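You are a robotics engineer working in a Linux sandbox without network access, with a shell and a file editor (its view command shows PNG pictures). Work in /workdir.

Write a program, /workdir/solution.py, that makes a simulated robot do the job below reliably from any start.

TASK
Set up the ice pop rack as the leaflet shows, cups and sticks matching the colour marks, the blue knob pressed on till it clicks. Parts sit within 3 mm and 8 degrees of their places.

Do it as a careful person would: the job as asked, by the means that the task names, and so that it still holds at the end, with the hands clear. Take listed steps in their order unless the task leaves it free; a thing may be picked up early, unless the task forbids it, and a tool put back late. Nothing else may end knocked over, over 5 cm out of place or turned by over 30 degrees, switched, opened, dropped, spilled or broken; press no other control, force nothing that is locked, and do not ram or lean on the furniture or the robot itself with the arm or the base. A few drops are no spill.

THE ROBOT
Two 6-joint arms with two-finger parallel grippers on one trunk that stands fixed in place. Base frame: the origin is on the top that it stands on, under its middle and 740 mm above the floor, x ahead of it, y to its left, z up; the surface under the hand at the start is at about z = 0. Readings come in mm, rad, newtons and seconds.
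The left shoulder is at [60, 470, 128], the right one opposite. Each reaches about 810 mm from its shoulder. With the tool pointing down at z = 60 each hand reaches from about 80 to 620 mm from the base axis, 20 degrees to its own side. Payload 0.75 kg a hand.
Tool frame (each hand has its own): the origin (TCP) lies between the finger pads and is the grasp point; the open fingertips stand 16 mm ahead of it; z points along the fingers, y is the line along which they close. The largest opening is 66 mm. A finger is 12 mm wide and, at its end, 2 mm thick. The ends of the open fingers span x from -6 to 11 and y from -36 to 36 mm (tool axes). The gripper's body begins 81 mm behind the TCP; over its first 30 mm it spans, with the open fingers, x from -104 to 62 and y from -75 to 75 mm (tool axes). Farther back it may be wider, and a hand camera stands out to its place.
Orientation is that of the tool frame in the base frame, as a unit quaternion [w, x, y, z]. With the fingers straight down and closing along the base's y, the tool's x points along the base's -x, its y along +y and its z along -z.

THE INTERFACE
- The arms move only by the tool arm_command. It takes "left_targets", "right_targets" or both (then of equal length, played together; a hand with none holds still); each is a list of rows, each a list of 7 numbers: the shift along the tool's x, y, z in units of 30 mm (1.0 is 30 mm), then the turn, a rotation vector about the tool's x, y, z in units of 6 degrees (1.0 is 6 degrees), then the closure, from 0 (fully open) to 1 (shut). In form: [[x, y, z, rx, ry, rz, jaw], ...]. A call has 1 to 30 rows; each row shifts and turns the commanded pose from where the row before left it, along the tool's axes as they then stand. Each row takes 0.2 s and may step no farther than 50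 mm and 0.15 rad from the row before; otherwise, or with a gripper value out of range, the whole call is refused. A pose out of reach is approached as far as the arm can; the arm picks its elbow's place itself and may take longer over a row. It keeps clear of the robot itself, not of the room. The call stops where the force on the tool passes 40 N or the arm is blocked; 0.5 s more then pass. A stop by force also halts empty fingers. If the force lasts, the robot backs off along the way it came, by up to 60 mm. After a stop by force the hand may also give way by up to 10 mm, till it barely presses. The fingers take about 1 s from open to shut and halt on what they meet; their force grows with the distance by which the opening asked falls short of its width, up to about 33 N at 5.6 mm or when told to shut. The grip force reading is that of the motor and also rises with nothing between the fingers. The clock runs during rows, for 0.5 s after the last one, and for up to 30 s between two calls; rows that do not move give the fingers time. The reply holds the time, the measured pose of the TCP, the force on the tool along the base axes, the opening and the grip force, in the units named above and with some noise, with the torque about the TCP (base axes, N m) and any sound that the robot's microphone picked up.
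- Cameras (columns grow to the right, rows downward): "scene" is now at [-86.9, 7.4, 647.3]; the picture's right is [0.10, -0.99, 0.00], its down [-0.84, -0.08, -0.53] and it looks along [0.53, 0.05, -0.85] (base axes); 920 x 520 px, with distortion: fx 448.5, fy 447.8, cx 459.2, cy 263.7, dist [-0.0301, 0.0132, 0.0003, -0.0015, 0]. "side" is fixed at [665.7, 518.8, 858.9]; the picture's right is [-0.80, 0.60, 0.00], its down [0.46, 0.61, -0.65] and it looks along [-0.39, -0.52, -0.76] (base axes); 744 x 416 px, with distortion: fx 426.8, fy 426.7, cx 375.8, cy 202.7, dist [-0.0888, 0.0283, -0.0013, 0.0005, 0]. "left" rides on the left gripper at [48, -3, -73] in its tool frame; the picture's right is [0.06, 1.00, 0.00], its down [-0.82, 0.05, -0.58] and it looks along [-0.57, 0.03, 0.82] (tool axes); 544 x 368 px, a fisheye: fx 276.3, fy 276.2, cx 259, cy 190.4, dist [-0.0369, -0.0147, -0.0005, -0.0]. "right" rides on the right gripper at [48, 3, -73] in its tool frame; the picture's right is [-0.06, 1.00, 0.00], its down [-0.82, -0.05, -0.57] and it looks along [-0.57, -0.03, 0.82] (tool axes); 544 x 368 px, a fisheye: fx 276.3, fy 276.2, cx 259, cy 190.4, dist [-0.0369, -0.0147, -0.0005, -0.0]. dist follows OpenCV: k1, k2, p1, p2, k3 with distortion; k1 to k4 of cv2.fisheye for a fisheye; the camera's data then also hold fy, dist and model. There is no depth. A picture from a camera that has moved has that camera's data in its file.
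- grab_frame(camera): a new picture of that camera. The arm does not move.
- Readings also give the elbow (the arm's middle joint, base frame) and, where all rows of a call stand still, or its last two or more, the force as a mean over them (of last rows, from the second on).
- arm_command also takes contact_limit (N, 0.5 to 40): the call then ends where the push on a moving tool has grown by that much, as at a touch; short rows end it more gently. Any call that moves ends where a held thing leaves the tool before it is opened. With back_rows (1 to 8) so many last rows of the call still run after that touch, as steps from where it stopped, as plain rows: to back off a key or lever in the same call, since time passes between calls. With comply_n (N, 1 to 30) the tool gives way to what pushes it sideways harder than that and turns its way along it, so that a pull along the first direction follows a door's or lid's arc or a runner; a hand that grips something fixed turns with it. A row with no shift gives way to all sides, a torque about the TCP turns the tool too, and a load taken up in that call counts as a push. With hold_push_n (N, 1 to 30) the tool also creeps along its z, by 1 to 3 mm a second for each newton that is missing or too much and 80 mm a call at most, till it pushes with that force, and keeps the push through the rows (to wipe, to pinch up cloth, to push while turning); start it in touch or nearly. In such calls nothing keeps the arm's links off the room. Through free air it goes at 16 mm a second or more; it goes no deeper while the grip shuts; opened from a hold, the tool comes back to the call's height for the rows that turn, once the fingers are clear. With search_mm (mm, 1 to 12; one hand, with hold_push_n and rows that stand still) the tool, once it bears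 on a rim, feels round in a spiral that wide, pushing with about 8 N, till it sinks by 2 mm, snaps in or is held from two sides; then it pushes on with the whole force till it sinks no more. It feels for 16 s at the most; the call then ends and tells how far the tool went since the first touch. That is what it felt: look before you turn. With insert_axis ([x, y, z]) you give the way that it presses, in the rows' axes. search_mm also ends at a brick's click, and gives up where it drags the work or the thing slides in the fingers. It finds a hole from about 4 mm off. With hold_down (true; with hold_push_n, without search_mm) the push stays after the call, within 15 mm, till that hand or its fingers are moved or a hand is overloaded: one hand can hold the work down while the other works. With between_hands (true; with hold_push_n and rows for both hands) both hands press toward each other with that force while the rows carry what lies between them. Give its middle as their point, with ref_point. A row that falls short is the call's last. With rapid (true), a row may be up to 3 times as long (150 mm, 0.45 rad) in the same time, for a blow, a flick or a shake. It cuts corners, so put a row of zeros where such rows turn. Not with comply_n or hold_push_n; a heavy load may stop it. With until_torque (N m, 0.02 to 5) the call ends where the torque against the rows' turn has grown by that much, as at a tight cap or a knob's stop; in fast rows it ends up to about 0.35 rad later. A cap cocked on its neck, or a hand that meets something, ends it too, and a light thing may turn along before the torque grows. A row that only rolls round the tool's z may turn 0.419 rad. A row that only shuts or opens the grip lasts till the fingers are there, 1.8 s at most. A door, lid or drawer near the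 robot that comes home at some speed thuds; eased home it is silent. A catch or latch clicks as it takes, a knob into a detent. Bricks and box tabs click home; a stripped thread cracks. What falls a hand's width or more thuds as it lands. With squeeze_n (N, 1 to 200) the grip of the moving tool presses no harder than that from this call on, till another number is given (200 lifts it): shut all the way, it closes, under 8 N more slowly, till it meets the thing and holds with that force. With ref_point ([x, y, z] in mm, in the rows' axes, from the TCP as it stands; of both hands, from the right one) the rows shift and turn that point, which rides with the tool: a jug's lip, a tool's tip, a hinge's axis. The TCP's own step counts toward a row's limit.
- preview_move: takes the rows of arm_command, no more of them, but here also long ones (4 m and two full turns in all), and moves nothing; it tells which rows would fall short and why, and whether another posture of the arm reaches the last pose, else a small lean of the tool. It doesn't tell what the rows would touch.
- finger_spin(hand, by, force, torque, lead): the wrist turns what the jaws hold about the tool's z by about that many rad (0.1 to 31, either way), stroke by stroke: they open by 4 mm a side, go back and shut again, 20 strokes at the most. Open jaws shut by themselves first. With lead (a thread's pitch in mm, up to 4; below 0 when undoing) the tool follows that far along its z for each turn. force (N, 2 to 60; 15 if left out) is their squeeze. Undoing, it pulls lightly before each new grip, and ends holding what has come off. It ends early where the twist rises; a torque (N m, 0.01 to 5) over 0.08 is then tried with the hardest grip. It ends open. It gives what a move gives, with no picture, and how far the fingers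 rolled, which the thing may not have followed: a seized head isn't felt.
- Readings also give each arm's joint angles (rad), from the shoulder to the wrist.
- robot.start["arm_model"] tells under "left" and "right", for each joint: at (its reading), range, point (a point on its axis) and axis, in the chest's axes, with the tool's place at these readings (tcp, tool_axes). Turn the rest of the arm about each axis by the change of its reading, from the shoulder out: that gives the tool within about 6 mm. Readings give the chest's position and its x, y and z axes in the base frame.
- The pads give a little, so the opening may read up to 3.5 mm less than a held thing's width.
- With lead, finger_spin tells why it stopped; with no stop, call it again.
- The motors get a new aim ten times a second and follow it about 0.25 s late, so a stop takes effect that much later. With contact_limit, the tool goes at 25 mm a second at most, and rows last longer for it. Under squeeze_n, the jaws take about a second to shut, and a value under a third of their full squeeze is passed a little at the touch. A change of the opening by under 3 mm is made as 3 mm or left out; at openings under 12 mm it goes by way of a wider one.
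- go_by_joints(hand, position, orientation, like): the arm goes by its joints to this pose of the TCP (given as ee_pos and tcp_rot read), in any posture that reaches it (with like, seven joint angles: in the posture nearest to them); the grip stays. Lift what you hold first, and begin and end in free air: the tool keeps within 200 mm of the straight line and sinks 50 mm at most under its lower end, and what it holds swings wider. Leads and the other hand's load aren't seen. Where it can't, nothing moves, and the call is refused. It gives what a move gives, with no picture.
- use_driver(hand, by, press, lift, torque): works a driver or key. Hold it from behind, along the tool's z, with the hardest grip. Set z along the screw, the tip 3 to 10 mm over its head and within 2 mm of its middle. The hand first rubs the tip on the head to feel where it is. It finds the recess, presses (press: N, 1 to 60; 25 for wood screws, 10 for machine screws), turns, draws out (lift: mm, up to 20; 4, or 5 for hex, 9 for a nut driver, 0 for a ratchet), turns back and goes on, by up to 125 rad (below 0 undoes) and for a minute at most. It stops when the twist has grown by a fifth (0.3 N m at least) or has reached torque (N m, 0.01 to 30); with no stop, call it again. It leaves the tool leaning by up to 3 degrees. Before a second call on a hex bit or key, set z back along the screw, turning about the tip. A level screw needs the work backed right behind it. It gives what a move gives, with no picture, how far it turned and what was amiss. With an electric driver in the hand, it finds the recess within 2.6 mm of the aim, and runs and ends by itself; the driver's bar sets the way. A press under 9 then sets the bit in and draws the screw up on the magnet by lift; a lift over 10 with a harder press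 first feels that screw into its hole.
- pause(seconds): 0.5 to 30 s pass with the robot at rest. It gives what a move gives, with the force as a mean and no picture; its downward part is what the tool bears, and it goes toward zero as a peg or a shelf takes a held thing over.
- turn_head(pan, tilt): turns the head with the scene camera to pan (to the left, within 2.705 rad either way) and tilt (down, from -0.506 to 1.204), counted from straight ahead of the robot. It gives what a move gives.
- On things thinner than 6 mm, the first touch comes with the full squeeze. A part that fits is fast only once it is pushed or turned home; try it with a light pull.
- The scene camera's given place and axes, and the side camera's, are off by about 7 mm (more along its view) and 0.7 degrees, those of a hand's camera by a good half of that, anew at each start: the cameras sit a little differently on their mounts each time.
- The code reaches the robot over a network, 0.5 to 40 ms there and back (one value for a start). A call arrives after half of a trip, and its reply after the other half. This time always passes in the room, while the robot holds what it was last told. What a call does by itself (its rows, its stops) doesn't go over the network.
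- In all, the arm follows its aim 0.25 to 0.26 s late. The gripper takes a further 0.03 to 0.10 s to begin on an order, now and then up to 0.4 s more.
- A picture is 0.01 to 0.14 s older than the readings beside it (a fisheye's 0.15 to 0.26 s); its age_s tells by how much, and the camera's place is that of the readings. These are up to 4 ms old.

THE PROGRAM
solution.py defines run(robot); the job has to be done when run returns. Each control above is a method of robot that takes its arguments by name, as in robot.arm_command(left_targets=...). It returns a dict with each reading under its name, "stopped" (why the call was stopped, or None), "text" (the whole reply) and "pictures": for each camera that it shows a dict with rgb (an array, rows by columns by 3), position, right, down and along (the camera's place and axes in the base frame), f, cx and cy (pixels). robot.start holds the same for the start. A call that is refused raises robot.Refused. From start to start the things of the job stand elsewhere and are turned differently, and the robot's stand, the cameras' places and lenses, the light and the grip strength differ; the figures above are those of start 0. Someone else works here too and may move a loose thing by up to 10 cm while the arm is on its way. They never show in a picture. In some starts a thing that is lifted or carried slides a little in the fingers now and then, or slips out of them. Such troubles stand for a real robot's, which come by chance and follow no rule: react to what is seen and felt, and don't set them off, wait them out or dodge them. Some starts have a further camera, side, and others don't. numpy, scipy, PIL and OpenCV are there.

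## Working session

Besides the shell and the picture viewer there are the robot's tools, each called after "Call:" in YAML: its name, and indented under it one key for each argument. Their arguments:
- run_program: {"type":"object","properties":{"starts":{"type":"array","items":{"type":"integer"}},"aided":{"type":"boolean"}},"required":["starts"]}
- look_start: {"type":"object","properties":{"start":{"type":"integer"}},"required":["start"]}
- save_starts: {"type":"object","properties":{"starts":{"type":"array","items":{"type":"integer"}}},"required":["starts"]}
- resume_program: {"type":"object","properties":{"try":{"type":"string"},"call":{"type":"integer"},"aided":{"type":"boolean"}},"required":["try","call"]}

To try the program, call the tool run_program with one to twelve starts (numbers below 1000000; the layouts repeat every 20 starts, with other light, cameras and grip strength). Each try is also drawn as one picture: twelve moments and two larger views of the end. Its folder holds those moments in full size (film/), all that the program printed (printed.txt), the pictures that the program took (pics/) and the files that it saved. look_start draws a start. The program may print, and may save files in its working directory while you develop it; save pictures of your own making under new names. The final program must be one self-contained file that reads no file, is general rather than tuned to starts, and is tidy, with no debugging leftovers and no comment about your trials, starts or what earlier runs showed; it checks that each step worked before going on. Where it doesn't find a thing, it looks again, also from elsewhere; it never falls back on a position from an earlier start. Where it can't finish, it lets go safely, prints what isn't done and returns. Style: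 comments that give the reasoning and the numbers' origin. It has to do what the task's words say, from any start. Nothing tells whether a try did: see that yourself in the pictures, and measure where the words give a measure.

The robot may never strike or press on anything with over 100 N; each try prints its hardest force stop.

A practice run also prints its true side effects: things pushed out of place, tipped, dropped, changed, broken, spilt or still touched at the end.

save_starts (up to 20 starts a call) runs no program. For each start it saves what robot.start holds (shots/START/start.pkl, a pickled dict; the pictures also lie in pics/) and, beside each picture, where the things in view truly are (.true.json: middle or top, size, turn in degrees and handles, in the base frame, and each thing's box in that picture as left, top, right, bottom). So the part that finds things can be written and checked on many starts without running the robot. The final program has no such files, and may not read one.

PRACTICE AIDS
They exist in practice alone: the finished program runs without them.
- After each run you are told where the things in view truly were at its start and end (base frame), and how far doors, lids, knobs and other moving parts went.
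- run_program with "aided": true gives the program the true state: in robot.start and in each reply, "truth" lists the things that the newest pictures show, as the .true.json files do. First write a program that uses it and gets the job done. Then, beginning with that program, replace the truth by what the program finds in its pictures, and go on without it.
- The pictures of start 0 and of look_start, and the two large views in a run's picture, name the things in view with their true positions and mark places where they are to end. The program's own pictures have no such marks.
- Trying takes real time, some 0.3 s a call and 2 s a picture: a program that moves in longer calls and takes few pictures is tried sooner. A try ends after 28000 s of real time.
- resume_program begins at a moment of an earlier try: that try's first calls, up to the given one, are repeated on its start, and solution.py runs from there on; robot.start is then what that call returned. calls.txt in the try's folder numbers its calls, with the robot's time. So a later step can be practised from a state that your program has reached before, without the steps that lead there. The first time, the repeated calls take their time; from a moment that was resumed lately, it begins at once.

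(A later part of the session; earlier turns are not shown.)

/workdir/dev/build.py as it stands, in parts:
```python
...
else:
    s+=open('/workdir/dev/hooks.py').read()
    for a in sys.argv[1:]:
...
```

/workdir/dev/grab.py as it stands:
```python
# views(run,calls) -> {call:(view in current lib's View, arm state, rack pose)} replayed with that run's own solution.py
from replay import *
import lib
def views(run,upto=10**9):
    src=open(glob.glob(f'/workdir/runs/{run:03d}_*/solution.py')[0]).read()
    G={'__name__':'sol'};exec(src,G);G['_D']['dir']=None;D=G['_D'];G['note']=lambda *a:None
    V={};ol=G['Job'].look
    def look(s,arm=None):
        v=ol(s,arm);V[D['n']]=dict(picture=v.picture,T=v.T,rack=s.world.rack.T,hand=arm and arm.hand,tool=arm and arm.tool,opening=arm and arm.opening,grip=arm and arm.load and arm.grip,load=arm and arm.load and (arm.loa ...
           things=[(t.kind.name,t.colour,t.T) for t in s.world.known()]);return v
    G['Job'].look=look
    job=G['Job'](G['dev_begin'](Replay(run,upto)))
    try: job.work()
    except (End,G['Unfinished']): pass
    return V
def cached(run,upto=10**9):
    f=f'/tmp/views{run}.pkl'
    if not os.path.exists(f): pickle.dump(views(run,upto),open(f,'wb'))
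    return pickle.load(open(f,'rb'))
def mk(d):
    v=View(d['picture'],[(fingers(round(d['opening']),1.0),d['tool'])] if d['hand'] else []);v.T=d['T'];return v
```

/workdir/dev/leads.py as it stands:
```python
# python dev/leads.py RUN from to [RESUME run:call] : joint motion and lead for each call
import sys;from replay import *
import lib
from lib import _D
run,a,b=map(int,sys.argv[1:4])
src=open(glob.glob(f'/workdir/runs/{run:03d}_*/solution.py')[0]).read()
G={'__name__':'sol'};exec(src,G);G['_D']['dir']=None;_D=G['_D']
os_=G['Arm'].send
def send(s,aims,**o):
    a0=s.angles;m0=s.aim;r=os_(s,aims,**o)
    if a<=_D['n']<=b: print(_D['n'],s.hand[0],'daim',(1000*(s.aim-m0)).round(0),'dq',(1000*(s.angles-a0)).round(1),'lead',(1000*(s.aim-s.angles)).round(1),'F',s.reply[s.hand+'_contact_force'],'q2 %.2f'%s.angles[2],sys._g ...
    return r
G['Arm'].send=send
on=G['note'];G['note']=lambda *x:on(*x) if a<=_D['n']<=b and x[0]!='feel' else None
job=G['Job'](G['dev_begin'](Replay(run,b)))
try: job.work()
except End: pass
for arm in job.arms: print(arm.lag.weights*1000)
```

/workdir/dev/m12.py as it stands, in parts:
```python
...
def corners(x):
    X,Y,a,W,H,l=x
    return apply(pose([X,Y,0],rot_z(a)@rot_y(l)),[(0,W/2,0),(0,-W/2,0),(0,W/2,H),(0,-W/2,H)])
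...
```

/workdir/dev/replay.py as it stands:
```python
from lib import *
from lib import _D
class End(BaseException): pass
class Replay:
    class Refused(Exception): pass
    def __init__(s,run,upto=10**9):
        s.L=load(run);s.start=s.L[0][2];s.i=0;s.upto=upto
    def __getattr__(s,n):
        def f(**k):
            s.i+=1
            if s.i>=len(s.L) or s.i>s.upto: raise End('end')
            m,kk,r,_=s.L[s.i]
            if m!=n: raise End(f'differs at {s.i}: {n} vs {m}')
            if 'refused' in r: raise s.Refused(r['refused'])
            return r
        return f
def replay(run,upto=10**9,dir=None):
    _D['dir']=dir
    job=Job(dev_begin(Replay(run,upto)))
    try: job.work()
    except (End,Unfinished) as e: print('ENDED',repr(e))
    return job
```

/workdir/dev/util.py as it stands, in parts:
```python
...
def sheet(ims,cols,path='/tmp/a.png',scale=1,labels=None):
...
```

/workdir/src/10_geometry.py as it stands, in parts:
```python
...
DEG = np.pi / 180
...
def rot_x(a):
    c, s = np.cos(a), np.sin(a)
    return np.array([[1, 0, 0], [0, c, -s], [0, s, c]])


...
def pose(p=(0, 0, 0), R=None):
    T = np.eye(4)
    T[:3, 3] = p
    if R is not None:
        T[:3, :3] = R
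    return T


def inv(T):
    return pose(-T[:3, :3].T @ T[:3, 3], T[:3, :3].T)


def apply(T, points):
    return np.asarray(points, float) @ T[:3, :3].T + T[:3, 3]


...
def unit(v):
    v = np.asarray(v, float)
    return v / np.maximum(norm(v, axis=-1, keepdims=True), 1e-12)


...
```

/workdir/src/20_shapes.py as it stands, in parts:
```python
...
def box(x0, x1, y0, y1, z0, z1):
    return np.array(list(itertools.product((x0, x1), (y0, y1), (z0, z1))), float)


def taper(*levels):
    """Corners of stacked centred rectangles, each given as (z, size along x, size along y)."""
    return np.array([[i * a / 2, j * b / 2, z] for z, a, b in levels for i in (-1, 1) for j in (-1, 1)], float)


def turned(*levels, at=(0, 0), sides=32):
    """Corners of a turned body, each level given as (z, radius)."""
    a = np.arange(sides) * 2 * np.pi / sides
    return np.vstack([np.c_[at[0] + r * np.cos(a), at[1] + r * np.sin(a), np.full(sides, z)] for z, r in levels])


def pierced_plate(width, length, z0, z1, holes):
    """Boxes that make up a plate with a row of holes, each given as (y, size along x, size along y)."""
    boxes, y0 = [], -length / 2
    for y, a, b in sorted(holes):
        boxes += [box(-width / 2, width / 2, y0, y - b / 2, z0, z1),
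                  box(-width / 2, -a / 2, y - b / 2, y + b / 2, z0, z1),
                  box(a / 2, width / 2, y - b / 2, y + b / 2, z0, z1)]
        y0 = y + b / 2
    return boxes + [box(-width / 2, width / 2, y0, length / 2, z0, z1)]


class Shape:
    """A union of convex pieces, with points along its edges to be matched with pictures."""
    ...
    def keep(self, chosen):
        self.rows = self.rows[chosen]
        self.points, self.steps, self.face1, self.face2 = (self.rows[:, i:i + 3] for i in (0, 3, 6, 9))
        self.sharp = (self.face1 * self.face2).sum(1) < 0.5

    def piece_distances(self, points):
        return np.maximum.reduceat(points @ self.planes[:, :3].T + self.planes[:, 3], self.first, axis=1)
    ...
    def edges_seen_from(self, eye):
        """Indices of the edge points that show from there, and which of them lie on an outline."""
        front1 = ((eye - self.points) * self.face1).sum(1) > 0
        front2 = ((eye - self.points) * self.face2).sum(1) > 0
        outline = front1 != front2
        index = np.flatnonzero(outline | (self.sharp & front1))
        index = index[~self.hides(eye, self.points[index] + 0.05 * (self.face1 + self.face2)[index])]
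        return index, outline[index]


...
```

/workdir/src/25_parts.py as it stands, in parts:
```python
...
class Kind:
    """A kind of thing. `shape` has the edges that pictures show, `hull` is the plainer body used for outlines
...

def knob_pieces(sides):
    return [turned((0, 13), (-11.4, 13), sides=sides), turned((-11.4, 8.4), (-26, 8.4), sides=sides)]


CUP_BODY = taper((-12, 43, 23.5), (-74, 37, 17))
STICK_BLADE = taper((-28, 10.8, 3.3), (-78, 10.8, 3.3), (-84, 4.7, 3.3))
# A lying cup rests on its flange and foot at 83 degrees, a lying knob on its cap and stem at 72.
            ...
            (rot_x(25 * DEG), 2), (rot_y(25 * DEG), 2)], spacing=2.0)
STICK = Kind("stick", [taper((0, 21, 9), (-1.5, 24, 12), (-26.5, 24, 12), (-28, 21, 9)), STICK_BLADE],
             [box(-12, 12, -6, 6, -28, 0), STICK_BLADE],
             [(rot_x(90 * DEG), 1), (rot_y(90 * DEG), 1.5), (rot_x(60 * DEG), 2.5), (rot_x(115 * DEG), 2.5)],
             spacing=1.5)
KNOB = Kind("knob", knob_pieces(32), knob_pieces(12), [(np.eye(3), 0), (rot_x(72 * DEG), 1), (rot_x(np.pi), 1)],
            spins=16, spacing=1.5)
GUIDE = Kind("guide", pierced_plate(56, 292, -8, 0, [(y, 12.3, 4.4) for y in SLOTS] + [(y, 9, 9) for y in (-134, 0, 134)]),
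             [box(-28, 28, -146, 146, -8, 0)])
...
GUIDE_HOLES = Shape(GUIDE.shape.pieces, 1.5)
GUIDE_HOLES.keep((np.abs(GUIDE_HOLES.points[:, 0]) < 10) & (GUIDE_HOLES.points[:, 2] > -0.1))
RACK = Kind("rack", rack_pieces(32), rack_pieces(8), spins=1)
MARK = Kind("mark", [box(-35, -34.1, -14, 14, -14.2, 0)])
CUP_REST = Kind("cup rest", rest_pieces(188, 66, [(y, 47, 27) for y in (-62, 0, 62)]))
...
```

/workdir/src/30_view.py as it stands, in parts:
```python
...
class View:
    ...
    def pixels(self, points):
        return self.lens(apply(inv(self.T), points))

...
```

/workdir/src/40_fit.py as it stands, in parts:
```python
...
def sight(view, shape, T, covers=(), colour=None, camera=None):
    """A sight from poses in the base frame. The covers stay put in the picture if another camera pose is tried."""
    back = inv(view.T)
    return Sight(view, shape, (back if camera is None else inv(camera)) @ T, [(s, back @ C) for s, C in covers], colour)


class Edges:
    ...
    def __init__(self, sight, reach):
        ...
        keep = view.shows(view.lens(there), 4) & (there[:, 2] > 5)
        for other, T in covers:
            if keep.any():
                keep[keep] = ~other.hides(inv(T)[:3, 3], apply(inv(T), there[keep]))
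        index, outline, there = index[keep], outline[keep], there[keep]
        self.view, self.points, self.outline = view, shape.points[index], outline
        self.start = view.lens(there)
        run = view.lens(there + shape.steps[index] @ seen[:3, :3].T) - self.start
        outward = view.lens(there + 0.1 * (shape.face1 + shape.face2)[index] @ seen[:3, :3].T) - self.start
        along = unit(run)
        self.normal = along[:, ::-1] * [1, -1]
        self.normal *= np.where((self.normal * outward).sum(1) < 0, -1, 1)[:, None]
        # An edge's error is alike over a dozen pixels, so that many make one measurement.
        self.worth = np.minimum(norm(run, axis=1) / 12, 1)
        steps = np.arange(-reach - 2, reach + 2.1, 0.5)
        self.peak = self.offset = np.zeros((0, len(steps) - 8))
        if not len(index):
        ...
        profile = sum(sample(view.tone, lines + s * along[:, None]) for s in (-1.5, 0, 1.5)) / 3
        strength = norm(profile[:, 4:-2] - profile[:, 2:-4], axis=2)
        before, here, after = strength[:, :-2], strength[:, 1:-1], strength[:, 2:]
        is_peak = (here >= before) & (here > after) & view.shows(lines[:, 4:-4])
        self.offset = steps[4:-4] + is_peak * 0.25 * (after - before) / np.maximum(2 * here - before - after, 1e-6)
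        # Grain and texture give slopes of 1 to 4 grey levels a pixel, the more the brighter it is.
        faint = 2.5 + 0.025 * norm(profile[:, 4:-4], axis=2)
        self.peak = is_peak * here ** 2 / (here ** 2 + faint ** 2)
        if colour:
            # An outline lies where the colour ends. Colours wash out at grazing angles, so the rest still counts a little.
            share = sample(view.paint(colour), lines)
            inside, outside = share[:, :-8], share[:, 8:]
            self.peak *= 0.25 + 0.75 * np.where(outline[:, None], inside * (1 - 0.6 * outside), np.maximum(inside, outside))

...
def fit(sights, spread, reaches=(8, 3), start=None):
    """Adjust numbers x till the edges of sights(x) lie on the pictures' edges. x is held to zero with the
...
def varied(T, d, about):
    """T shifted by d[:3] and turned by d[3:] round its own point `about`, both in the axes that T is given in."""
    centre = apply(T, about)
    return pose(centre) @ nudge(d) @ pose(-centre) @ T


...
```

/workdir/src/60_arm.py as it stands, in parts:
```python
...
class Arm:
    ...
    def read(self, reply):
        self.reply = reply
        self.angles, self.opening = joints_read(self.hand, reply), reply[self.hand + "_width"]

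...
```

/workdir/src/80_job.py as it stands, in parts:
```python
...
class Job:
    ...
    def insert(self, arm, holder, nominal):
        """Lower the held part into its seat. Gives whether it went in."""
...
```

View /tmp/a.png

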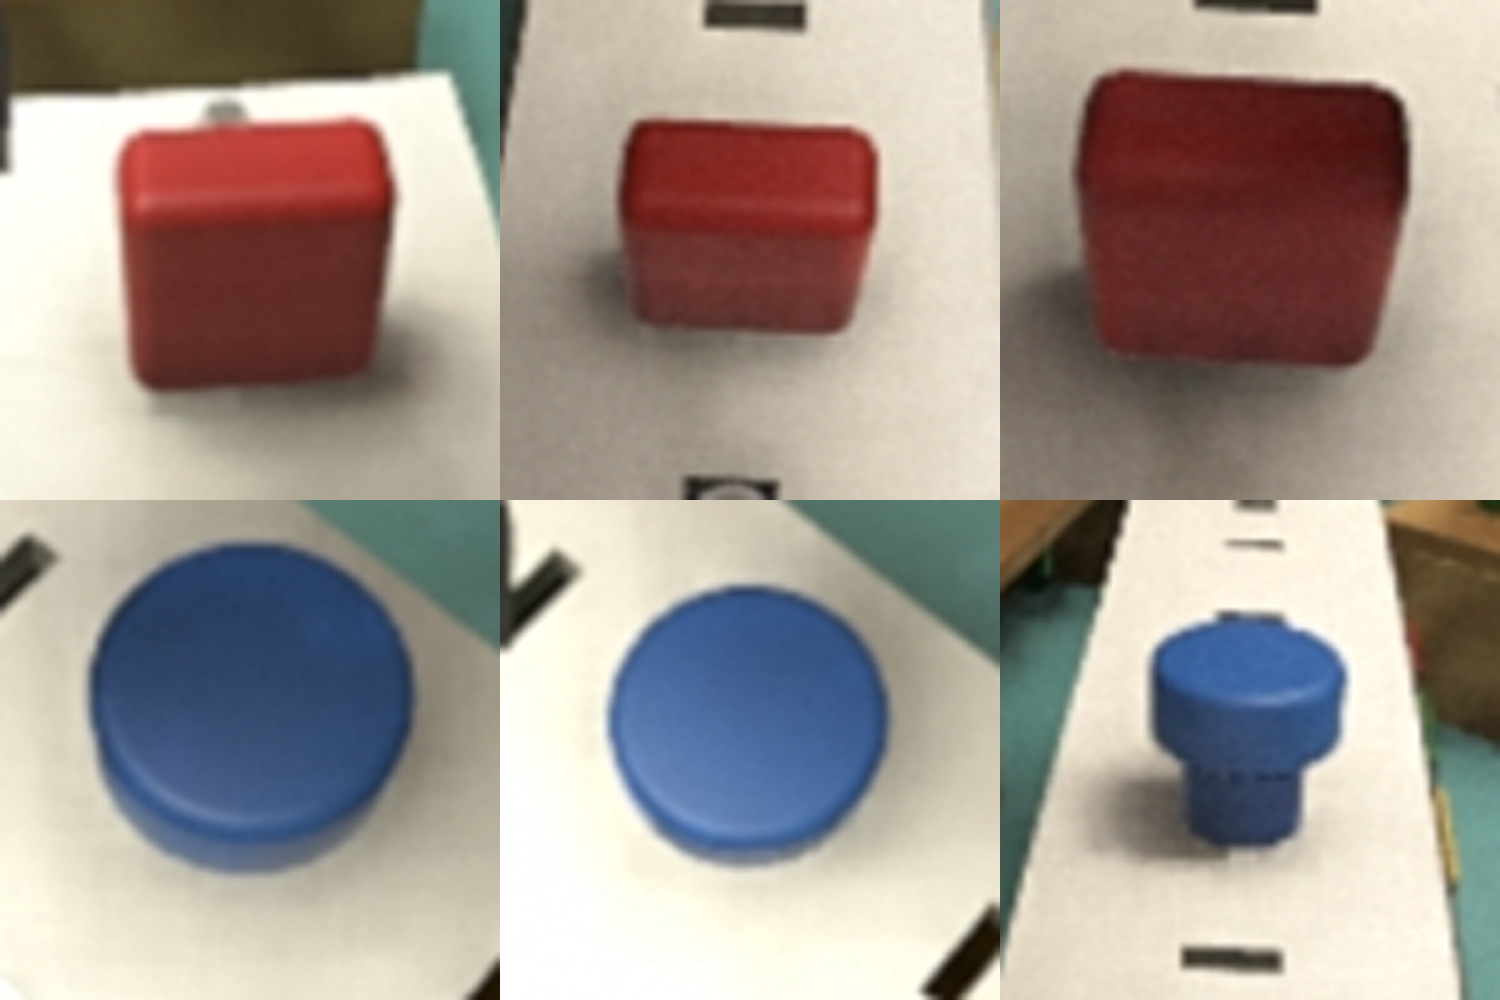

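```bash
cd /workdir/dev && cat > /tmp/t.py <<'EOF'
import sys;sys.path.insert(0,'/workdir/dev')
from grab import *
V=cached(10)
def rounded(x,y,z0,z1,r):
    ball=turned(*[(r*np.sin(a),r*np.cos(a)) for a in np.array([-90,-60,-30,0,30,60,90])*DEG],sides=12)
    P=(box(r-x,x-r,r-y,y-r,z0+r,z1-r)[:,None]+ball).reshape(-1,3).round(6)
    return P[ConvexHull(P).vertices]
def knob(r,R=13,h=11.4):
    a=np.array([0,30,60,90])*DEG
    return [turned(*[(-r+r*np.sin(t),R-r+r*np.cos(t)) for t in a],*[(-h+r-r*np.sin(t),R-r+r*np.cos(t)) for t in a],sides=24),turned((-h,8.4),(-26,8.4),sides=24)]
VV={}
for c in (173,176,178,180,205,207,70,72,74,115):
    v=mk(V[c]);G=V[c]['rack']@pose((0,0,20))
    cov=v.covers+[(KNOB.hull,G@pose((0,0,26)))]+[(STICK.hull,G@pose((0,108,28)))]*(c>120)
    f=fit(lambda d:[sight(v,GUIDE_HOLES,varied(G,d,(0,0,0)),cov)],np.repeat([2.5,0.012],3),(8,4,3))
    VV[c]=v,varied(G,f.x,(0,0,0));print(c,f.x*[1,1,1,57,57,57],f.shares,np.sqrt(np.diag(f.spread))[:3])
for name,cs,y,z,col,shapes in (('stick',(173,176,178,180,205,207),108,28,'red',[(r,Shape([rounded(12,6,-28,0,r),STICK_BLADE],1.5)) for r in (1.5,2,2.5,3,3.5)]),
   ('knob',(70,72,74,115,178,180),0,26.7,'blue',[(r,Shape(knob(r),1.5)) for r in (0.5,1,1.5,2,2.5)])):
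  for r,S in shapes:
    out=[]
    for c in cs:
        v,G=VV[c];T=G@pose((0,y,z));ab=(0,0,-10)
        f=fit(lambda d:[sight(v,S,varied(T,d,ab),v.covers+[(GUIDE.hull,G)],col)],[8,8,8,.03,.03,.1],(8,5,3))
        s=unit(apply(T,ab)-v.T[:3,3]);out.append((f.x[:3]@s,norm(f.x[:3]-s*(f.x[:3]@s)),f.shares[0]))
    out=np.array(out);print(name,r,len(S.points),'depth',out[:,0],'lat',out[:,1],'share',out[:,2].mean().round(3))
EOF
python /tmp/t.py
```

```text
173 [ 0.3  -1.19  0.93  0.19  0.04 -0.13] [np.float64(0.9087662544697952)] [0.75 0.42 1.6 ]
176 [ 0.16 -0.54  1.58  0.22 -0.03  0.16] [np.float64(0.8709696154710418)] [0.29 0.38 0.37]
178 [ 0.6   1.3   3.42  0.52 -0.03  0.24] [np.float64(0.8729781204155869)] [0.24 0.2  0.27]
180 [ 0.65  1.4   3.25  0.53 -0.    0.14] [np.float64(0.8166660868301916)] [0.22 0.13 0.17]
205 [0.78 0.93 2.52 0.07 0.   0.24] [np.float64(0.8268533615849895)] [0.24 0.23 0.27]
207 [0.61 1.69 1.74 0.18 0.   0.23] [np.float64(0.8233885371455716)] [0.24 0.25 0.3 ]
70 [-0.34 -0.44  2.58 -0.18  0.03  0.04] [np.float64(0.9409025713080363)] [0.2  0.12 0.35]
72 [-0.45 -0.2   2.08 -0.2   0.   -0.07] [np.float64(0.9348582840483834)] [0.2  0.13 0.38]
74 [-0.27 -0.07  2.01 -0.19 -0.06  0.08] [np.float64(0.9399921161218506)] [0.2  0.11 0.3 ]
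115 [-0.62 -0.42  2.23 -0.09 -0.01 -0.01] [np.float64(0.9402850519143563)] [0.23 0.12 0.42]
stick 1.5 922 depth [3.79 5.28 8.16 6.69 4.06 4.41] lat [0.78 0.17 0.7  0.56 0.99 0.98] share 0.872
stick 2 874 depth [2.96 4.23 7.15 5.77 3.13 3.38] lat [0.62 0.29 0.82 0.67 0.87 0.86] share 0.892
stick 2.5 858 depth [2.05 3.41 6.01 4.82 2.14 2.41] lat [0.45 0.49 0.94 0.79 0.72 0.7 ] share 0.907
stick 3 826 depth [0.85 2.07 4.75 3.79 0.92 1.23] lat [0.37 0.58 1.06 0.92 0.64 0.65] share 0.913
stick 3.5 778 depth [-0.28  0.74  3.41  2.7  -0.36 -0.28] lat [0.28 0.68 1.09 1.01 0.55 0.58] share 0.905
knob 0.5 960 depth [2.83 3.32 2.74 2.89 6.3  6.02] lat [0.18 0.17 0.13 0.18 1.51 1.25] share 0.829
knob 1 936 depth [2.01 2.57 1.99 2.24 4.49 4.75] lat [0.22 0.18 0.13 0.21 1.49 1.25] share 0.827
knob 1.5 936 depth [1.31 1.77 1.18 1.5  3.11 3.19] lat [0.27 0.22 0.15 0.25 1.46 1.24] share 0.821
knob 2 912 depth [0.56 0.96 0.37 0.79 1.21 1.74] lat [0.31 0.26 0.18 0.28 1.44 1.23] share 0.809
knob 2.5 888 depth [-0.19  0.1  -0.38  0.    2.24  0.12] lat [0.37 0.31 0.19 0.34 1.2  1.22] share 0.796
```

```bash
cd /workdir/dev && cat > /tmp/t.py <<'EOF'
import sys;sys.path.insert(0,'/workdir/dev')
from grab import *
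V=cached(10)
ims=[]
for c in (137,148,158,188,190,220,226,234):
    if V[c]['grip'] is None: continue
    v=mk(V[c]);p=v.pixels(apply(V[c]['tool']@V[c]['grip'],(0,0,-72))).astype(int)
    ims.append(cv2.resize(v.rgb[max(p[1]-35,0):p[1]+35,p[0]-28:p[0]+28][::-1,::-1],None,fx=7,fy=7,interpolation=cv2.INTER_CUBIC))
sheet(ims,4)
EOF
python /tmp/t.py; sed -n '/^\[188/,/^\[284/p' /workdir/runs/010_start1/printed.txt | cut -c1-150 | grep -v feel | head -60
```

```text
[188 608s] grip [ 0.13  0.1  -1.69  0.28  0.85 -0.31] 0.73 0.73
[188 608s] holder [ 0.15 -0.37  2.29  0.24  0.03  0.14] 0.87
[190 609s] grip [ 0.02 -0.05 -0.12 -0.03 -0.12  0.2 ] 0.72 0.72
[190 609s] holder [ 0.23 -0.28  2.14  0.14 -0.01  0.03] 0.91
[190 609s] error [ 0.34  0.35 -0.1  -0.06 -0.16  0.42]
[195 614s] down [-0.63 -0.41 47.98] [12.5, -16.2, 4.9]
[200 619s] down [-0.02 -0.71  7.66] [2.9, -2.3, 5.8]
[202 620s] down [ 0.41 -0.05 -0.23] [2.0, -3.2, 4.8]
[205 624s] holder [ 0.36  2.91  5.43  0.54 -0.03  0.22] 0.84
[205 624s] check the red stick [ 0.16 -3.46 -7.31 -6.12  0.38  0.06] 0.84
[205 624s] CHECK FAILED 0.84
[205 624s] ===== the red stick [379.01  53.29  77.71] 108 [('left', 24, 10, np.float64(0.7))]
[207 626s] hover lost ['the red stick']
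[207 626s] ===== the red stick [ 241.28 -371.88   47.7 ] 108 [('right', 24, 20, np.float64(0.7))]
[210 635s] hover [ 242.94 -369.15   44.  ] tilt 0 true off [-4.06  0.85 -4.  ] 0 lost ['the red stick']
[210 635s] seen off by [ 0.17 -3.01 -3.69 -0.25 -0.19  2.89]
[212 637s] near [ 243.5  -368.68   44.6 ] tilt 0 true off [-3.5   1.32 -3.4 ] 0 lost ['the red stick']
[212 637s] seen off by [-0.08 -0.64  0.6  -0.11  0.17  0.11]
[216 641s] at grasp [-0.07  0.37  0.62  0.18 -0.11  0.02]
[217 642s] width 22.90 [-0.18 -0.21  0.72  0.17 -0.09 -0.03]
[220 649s] grip [ 0.09 -0.44 -2.24 -0.32  1.91 -0.55] 0.62 0.62
[220 649s] holder [-0.95  0.61 -0.26  0.04  0.03 -0.34] 0.50
[226 655s] grip [-0.02 -0.06  0.01  0.42  8.41  0.9 ] 0.60 0.60
[226 655s] holder [ 0.38 -0.16 -1.25 -0.09 -0.03 -0.19] 0.72
[226 655s] error [ 1.66  8.2   1.92  8.36 -0.48  1.61]
[231 660s] grip [ 0.24 -0.03 -0.11  0.24  6.01  0.25] 0.67 0.67
[231 660s] holder [-0.98 -1.99  1.68  0.36  0.1  -0.39] 0.65
[231 660s] error [0.65 5.38 3.3  5.79 1.56 1.22]
[234 663s] grip [ 0.29  0.16 -0.72 -0.    0.61 -0.08] 0.59 0.59
[234 663s] holder [ 0.27  0.21 -0.93 -0.17 -0.07  0.08] 0.65
[234 663s] error [ 2.31  3.08 -4.24 -0.14 -0.12  0.08]
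[239 667s] down [ 1.17 -2.35 45.13] [1.8, 2.3, 6.9]
[241 669s] down [-1.15 -4.39 31.33] [6.0, 5.9, 16.0]
[246 674s] grip [ 0.2  -0.1   1.17  0.21 10.51  0.15] 0.59 0.60
[246 674s] holder [ 1.2   0.25  1.2   0.16 -0.04 -0.22] 0.63
[246 674s] error [ 0.45 10.84  0.85 11.02 -0.57  0.48]
[251 679s] grip [ 0.6   0.14 -2.14  0.34  2.12  0.3 ] 0.60 0.61
[251 679s] holder [ 1.04 -0.27 -0.19 -0.03  0.02 -0.06] 0.58
[251 679s] error [-0.33  3.87 -3.29  0.42  0.6   1.56]
[256 684s] grip [ 0.9  -0.17  0.13  0.08  9.13  1.19] 0.63 0.63
[256 684s] holder [ 0.42  2.33  3.67  0.3   0.02 -0.02] 0.43
[256 684s] error [ 0.88 11.36  1.89  8.8   0.82  0.36]
[260 688s] down [-2.01 -2.32 53.18] [2.5, -0.2, 11.1]
[264 691s] grip [ 1.01  0.08 -1.32  0.21 10.92 -0.08] 0.60 0.62
[264 691s] holder [ 0.01  1.89  3.18  0.23  0.02 -0.01] 0.54
[264 691s] error [-0.55 12.6  -1.49 11.    0.5  -0.11]
[269 696s] grip [-0.24 -0.08 -0.29 -0.09  8.17 -0.42] 0.60 0.61
[269 696s] holder [0. 0. 0. 0. 0. 0.] 0.00
[269 696s] error [ 2.03  4.41 -6.47  6.27  0.77  0.13]
[274 701s] grip [ 1.21 -0.12 -0.02  0.83  7.28  0.48] 0.56 0.57
[274 701s] holder [0. 0. 0. 0. 0. 0.] 0.00
[274 701s] error [-0.07  8.61  1.17  6.86 -0.49  1.46]
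[276 703s] down [-1.19  1.07 69.02] [-1.1, -1.3, 15.5]
[282 708s] grip [ 0.06  0.07 -0.24 -0.46  4.72 -0.07] 0.54 0.53
[282 708s] holder [0. 0. 0. 0. 0. 0.] 0.00
[282 708s] error [  0.02   5.04 -11.     3.74   0.55  -0.95]
[284 711s] stop stopped in row 3 (right hand): the force on the tool passed its limit at 40 N (the readings are from after the stop); the commanded po
```

View /tmp/a.png

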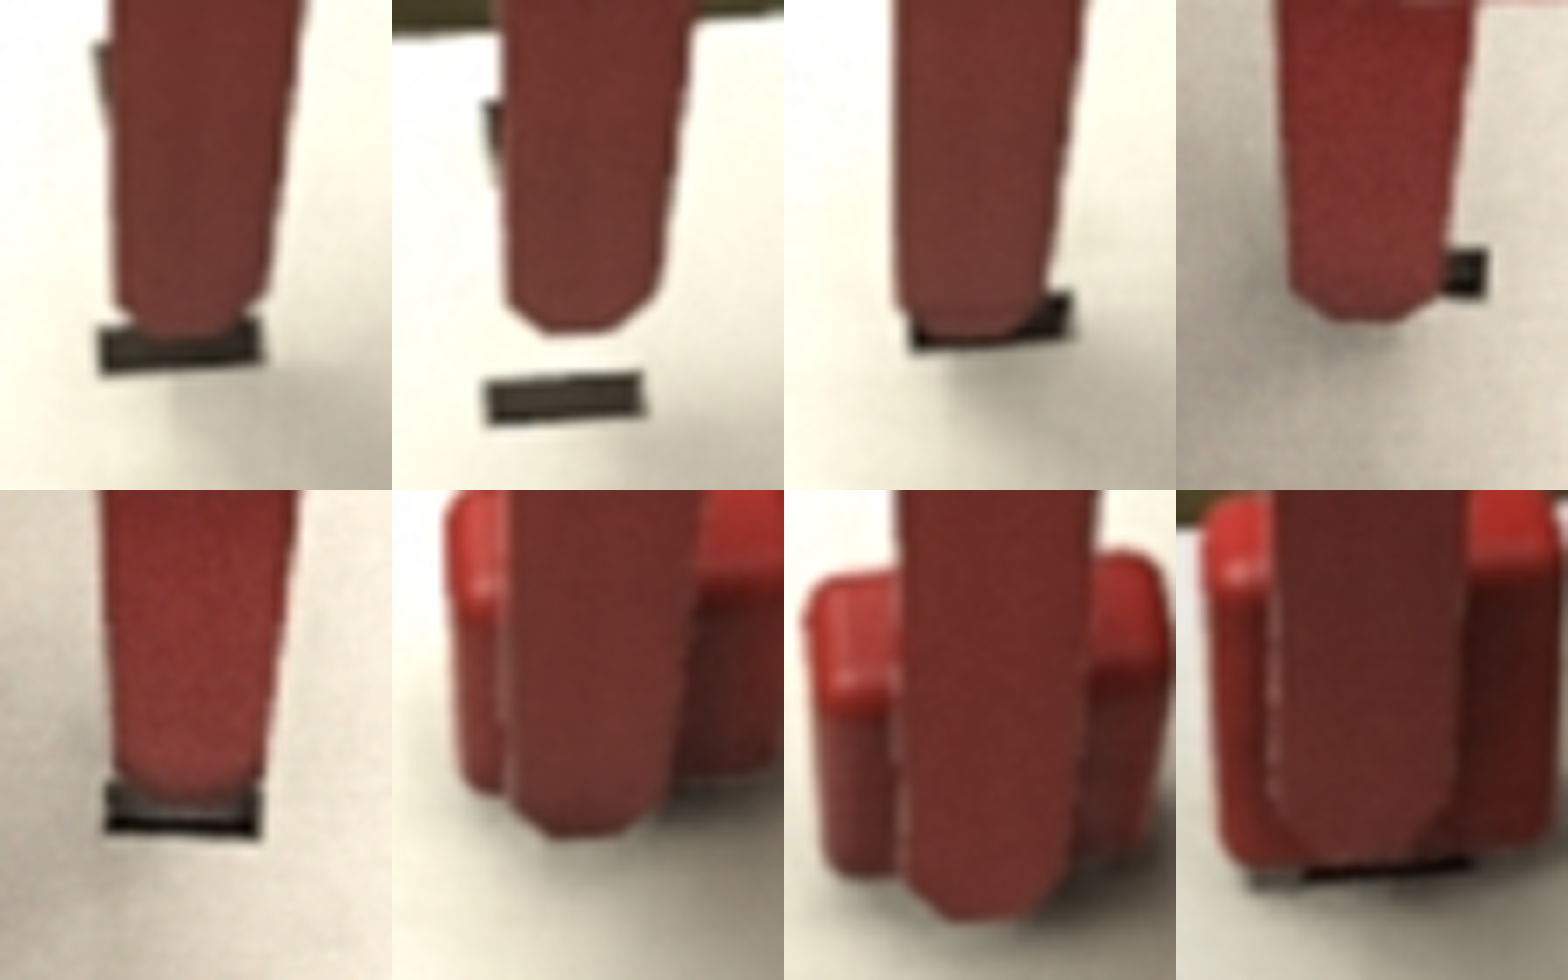

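```bash
cd /workdir
python - <<'EOF'
def sub(p,*pairs):
    s=open(p).read()
    for a,b in pairs:
        assert s.count(a)==1,(p,a,s.count(a))
        s=s.replace(a,b)
    open(p,'w').write(s)
open('/workdir/dev/ed.py','w').write('''def sub(p,*pairs):
    p='/workdir/src/'+p+'.py';s=open(p).read()
    for a,b in pairs:
        assert s.count(a)==1,(p,a,s.count(a))
        s=s.replace(a,b)
    open(p,'w').write(s)
def span(p,a,b,new):
    p='/workdir/src/'+p+'.py';s=open(p).read()
    assert s.count(a)==1,(a,s.count(a))
    i=s.index(a);j=s.index(b,i) if b else len(s)
    open(p,'w').write(s[:i]+new+s[j:])
''')
import sys;sys.path.insert(0,'/workdir/dev')
from ed import *
sub('20_shapes',('''def pierced_plate(''','''def rounded(corners, radius):
    """Corners of the convex body that reaches `radius` beyond the given one on all sides."""
    ball = turned(*[(radius * np.sin(a), radius * np.cos(a)) for a in np.arange(-90, 91, 30) * DEG], sides=12)
    points = (corners[:, None] + ball).reshape(-1, 3).round(6)
    return points[ConvexHull(points).vertices]


def pierced_plate('''),
('''        self.sharp = (self.face1 * self.face2).sum(1) < 0.5
''','''        self.sharp = (self.face1 * self.face2).sum(1) < 0.5
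        self.outward = self.face1 + self.face2
'''),
("0.05 * (self.face1 + self.face2)[index]","0.05 * self.outward[index]"))
span('25_parts','def knob_pieces','CUP_BODY =','')
sub('25_parts',
("STICK_BLADE = taper((-28, 10.8, 3.3), (-78, 10.8, 3.3), (-84, 4.7, 3.3))","STICK_BLADE = taper((-28, 10.8, 3.3), (-79, 10.8, 3.3), (-84, 4.7, 1.5))\nKNOB_CAP = turned((0, 10.8), (-0.6, 12.3), (-2.2, 13), (-9.2, 13), (-10.8, 12.3), (-11.4, 10.8), sides=24)"),
("[taper((0, 21, 9), (-1.5, 24, 12), (-26.5, 24, 12), (-28, 21, 9)), STICK_BLADE]","[rounded(box(-8.8, 8.8, -2.8, 2.8, -24.8, -3.2), 3.2), STICK_BLADE]"),
('''KNOB = Kind("knob", knob_pieces(32), knob_pieces(12), [(np.eye(3), 0), (rot_x(72 * DEG), 1), (rot_x(np.pi), 1)],
            spins=16, spacing=1.5)''','''KNOB = Kind("knob", [KNOB_CAP, turned((-11.4, 8.4), (-26, 8.4), sides=24)],
            [turned((0, 13), (-11.4, 13), sides=12), turned((-11.4, 8.4), (-26, 8.4), sides=12)],
            [(np.eye(3), 0), (rot_x(72 * DEG), 1), (rot_x(np.pi), 1)], spins=16, spacing=1.5)'''),
('''(GUIDE_HOLES.points[:, 2] > -0.1))
''','''(GUIDE_HOLES.points[:, 2] > -0.1))
GUIDE_HOLES.outward[:, 2] = 0
'''))
sub('40_fit',("0.1 * (shape.face1 + shape.face2)[index] @","0.1 * shape.outward[index] @"),
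('''        if colour:
            # An outline''','''        if shape is GUIDE_HOLES:
            # Far holes are two pixels wide. That it gets darker into a hole keeps its two rims apart.
            self.peak *= (profile[:, 5:-3] - profile[:, 3:-5]).sum(2) < 0
        elif colour:
            # An outline'''))
EOF
cat > /tmp/t.py <<'EOF'
import sys;sys.path.insert(0,'/workdir/dev')
from grab import *
V=cached(10)
for c in V:
    if V[c]['hand'] is None or c<28 or c in (30,32,117,119) or c>207: continue
    v=mk(V[c]);G=V[c]['rack']@pose((0,0,20))
    cov=v.covers+[(KNOB.hull,G@pose((0,0,26)))]*(c>70 and c not in (82,88,93))+[(STICK.hull,G@pose((0,108,28)))]*(c in (173,176,178,180,205,207))
    y=108*(c>120);ab=(0,y,0)
    s=''
    if V[c]['load']:
        kind={'stick':STICK,'knob':KNOB}[V[c]['load'][0]];T=V[c]['tool']@V[c]['grip']
        g=fit(lambda d:[sight(v,kind.shape,V[c]['tool']@varied(V[c]['grip'],d,(0,0,-10)),v.covers,V[c]['load'][1])],[2.5,1,2.5,.025,.08,.025],(10,5,3))
        T=V[c]['tool']@varied(V[c]['grip'],g.x,(0,0,-10));cov=cov+[(kind.hull,T)]
    f=fit(lambda d:[sight(v,GUIDE_HOLES,varied(G,d,ab),cov)],np.repeat([2.5,0.012],3),(8,4,3))
    if V[c]['load']: s=('grip',apply(inv(V[c]['tool'])@T,(0,0,-14 if kind is STICK else -5.7)),round(g.shares[0],2),'foot',apply(inv(varied(G,f.x,ab))@T,(0,0,-2*kind.hull.half[2]))-ab)
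    print(c,f.x*[1,1,1,57,57,57],round(f.shares[0],2),*s)
EOF
python /tmp/t.py
```

```text
28 [ 0.05 -0.52  1.93 -0.06  0.06 -0.02] 0.87
40 [-0.58 -0.28  2.   -0.06 -0.06  0.07] 0.86 grip [5.86 0.2  4.09] 0.54 foot [-0.4  -0.51 42.16]
42 [-0.23 -0.09  1.68 -0.32 -0.05  0.19] 0.94 grip [ 2.94 -0.63  7.36] 0.56 foot [-0.68 -0.28 17.76]
45 [-0.   -0.05  1.83 -0.16 -0.05 -0.07] 0.95 grip [6.06 0.16 3.9 ] 0.6 foot [-1.12 -1.   19.61]
70 [-0.35 -0.44  2.58 -0.17  0.03  0.05] 0.74
72 [-0.45 -0.2   2.08 -0.2   0.   -0.07] 0.93
74 [-0.27 -0.07  2.01 -0.19 -0.06  0.08] 0.94
82 [-0.65 -0.43  2.31 -0.12 -0.06  0.  ] 0.88 grip [5.74 0.11 6.35] 0.61 foot [-0.37 -0.78 44.69]
88 [-0.54 -0.27  2.26 -0.19 -0.06  0.06] 0.94 grip [5.75 0.19 6.47] 0.62 foot [ 0.11 -0.05 24.32]
93 [-0.44 -0.24  1.3  -0.12 -0.01 -0.13] 0.95 grip [5.82 0.2  6.33] 0.66 foot [-2.21 -0.94 21.75]
115 [-0.62 -0.42  2.23 -0.09 -0.01 -0.01] 0.94
127 [-0.24  0.6   0.48  0.03  0.    0.15] 0.83 grip [ 5.95 -0.25  2.58] 0.72 foot [ 0.53 -5.83  6.16]
133 [-0.55 -0.58  1.73  0.27  0.04 -0.02] 0.91 grip [ 5.29 -0.41  3.22] 0.69 foot [ 0.56 -0.35  4.89]
137 [-0.29 -0.29  1.58  0.21  0.05 -0.11] 0.9 grip [ 5.16 -0.51  3.4 ] 0.65 foot [-0.2  -1.96  7.22]
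148 [-0.59 -0.34  2.09  0.28  0.04 -0.02] 0.91 grip [ 5.26 -0.42  3.37] 0.67 foot [ 0.46 -0.22 13.82]
153 [-0.39 -0.08  1.27  0.15  0.    0.01] 0.9 grip [ 5.29 -0.42  3.32] 0.7 foot [-1.   -1.56 21.87]
158 [-0.64 -0.9   1.37  0.26  0.06 -0.09] 0.86 grip [ 6.1  -0.47  5.67] 0.72 foot [-2.08 -1.38  3.09]
173 [ 0.47 -1.21  1.3   0.15  0.05 -0.09] 0.91
176 [-0.13 -0.6   1.88  0.19 -0.03  0.16] 0.87
178 [ 0.15  1.23  4.28  0.49 -0.04  0.24] 0.84
180 [ 0.4   1.38  4.22  0.53 -0.02  0.14] 0.78
188 [ 0.13 -0.25  2.32  0.24  0.04  0.15] 0.86 grip [5.98 0.11 2.4 ] 0.81 foot [2.82 3.99 1.21]
190 [ 0.23 -0.2   2.22  0.15  0.    0.03] 0.89 grip [6.29 0.08 1.76] 0.81 foot [-0.37  0.35  8.32]
205 [0.33 0.91 2.59 0.06 0.02 0.24] 0.82
207 [0.16 1.72 2.07 0.17 0.   0.23] 0.81
```

```bash
cd /workdir; ls; wc -l src/*
```

```text
dev
pics
runs
shots
solution.py
src
start0
   13 src/00_head.py
   78 src/10_geometry.py
  120 src/20_shapes.py
   85 src/25_parts.py
  100 src/27_body.py
  144 src/30_view.py
  181 src/40_fit.py
  236 src/50_world.py
  175 src/60_arm.py
  224 src/70_plan.py
  427 src/80_job.py
 1783 total
```

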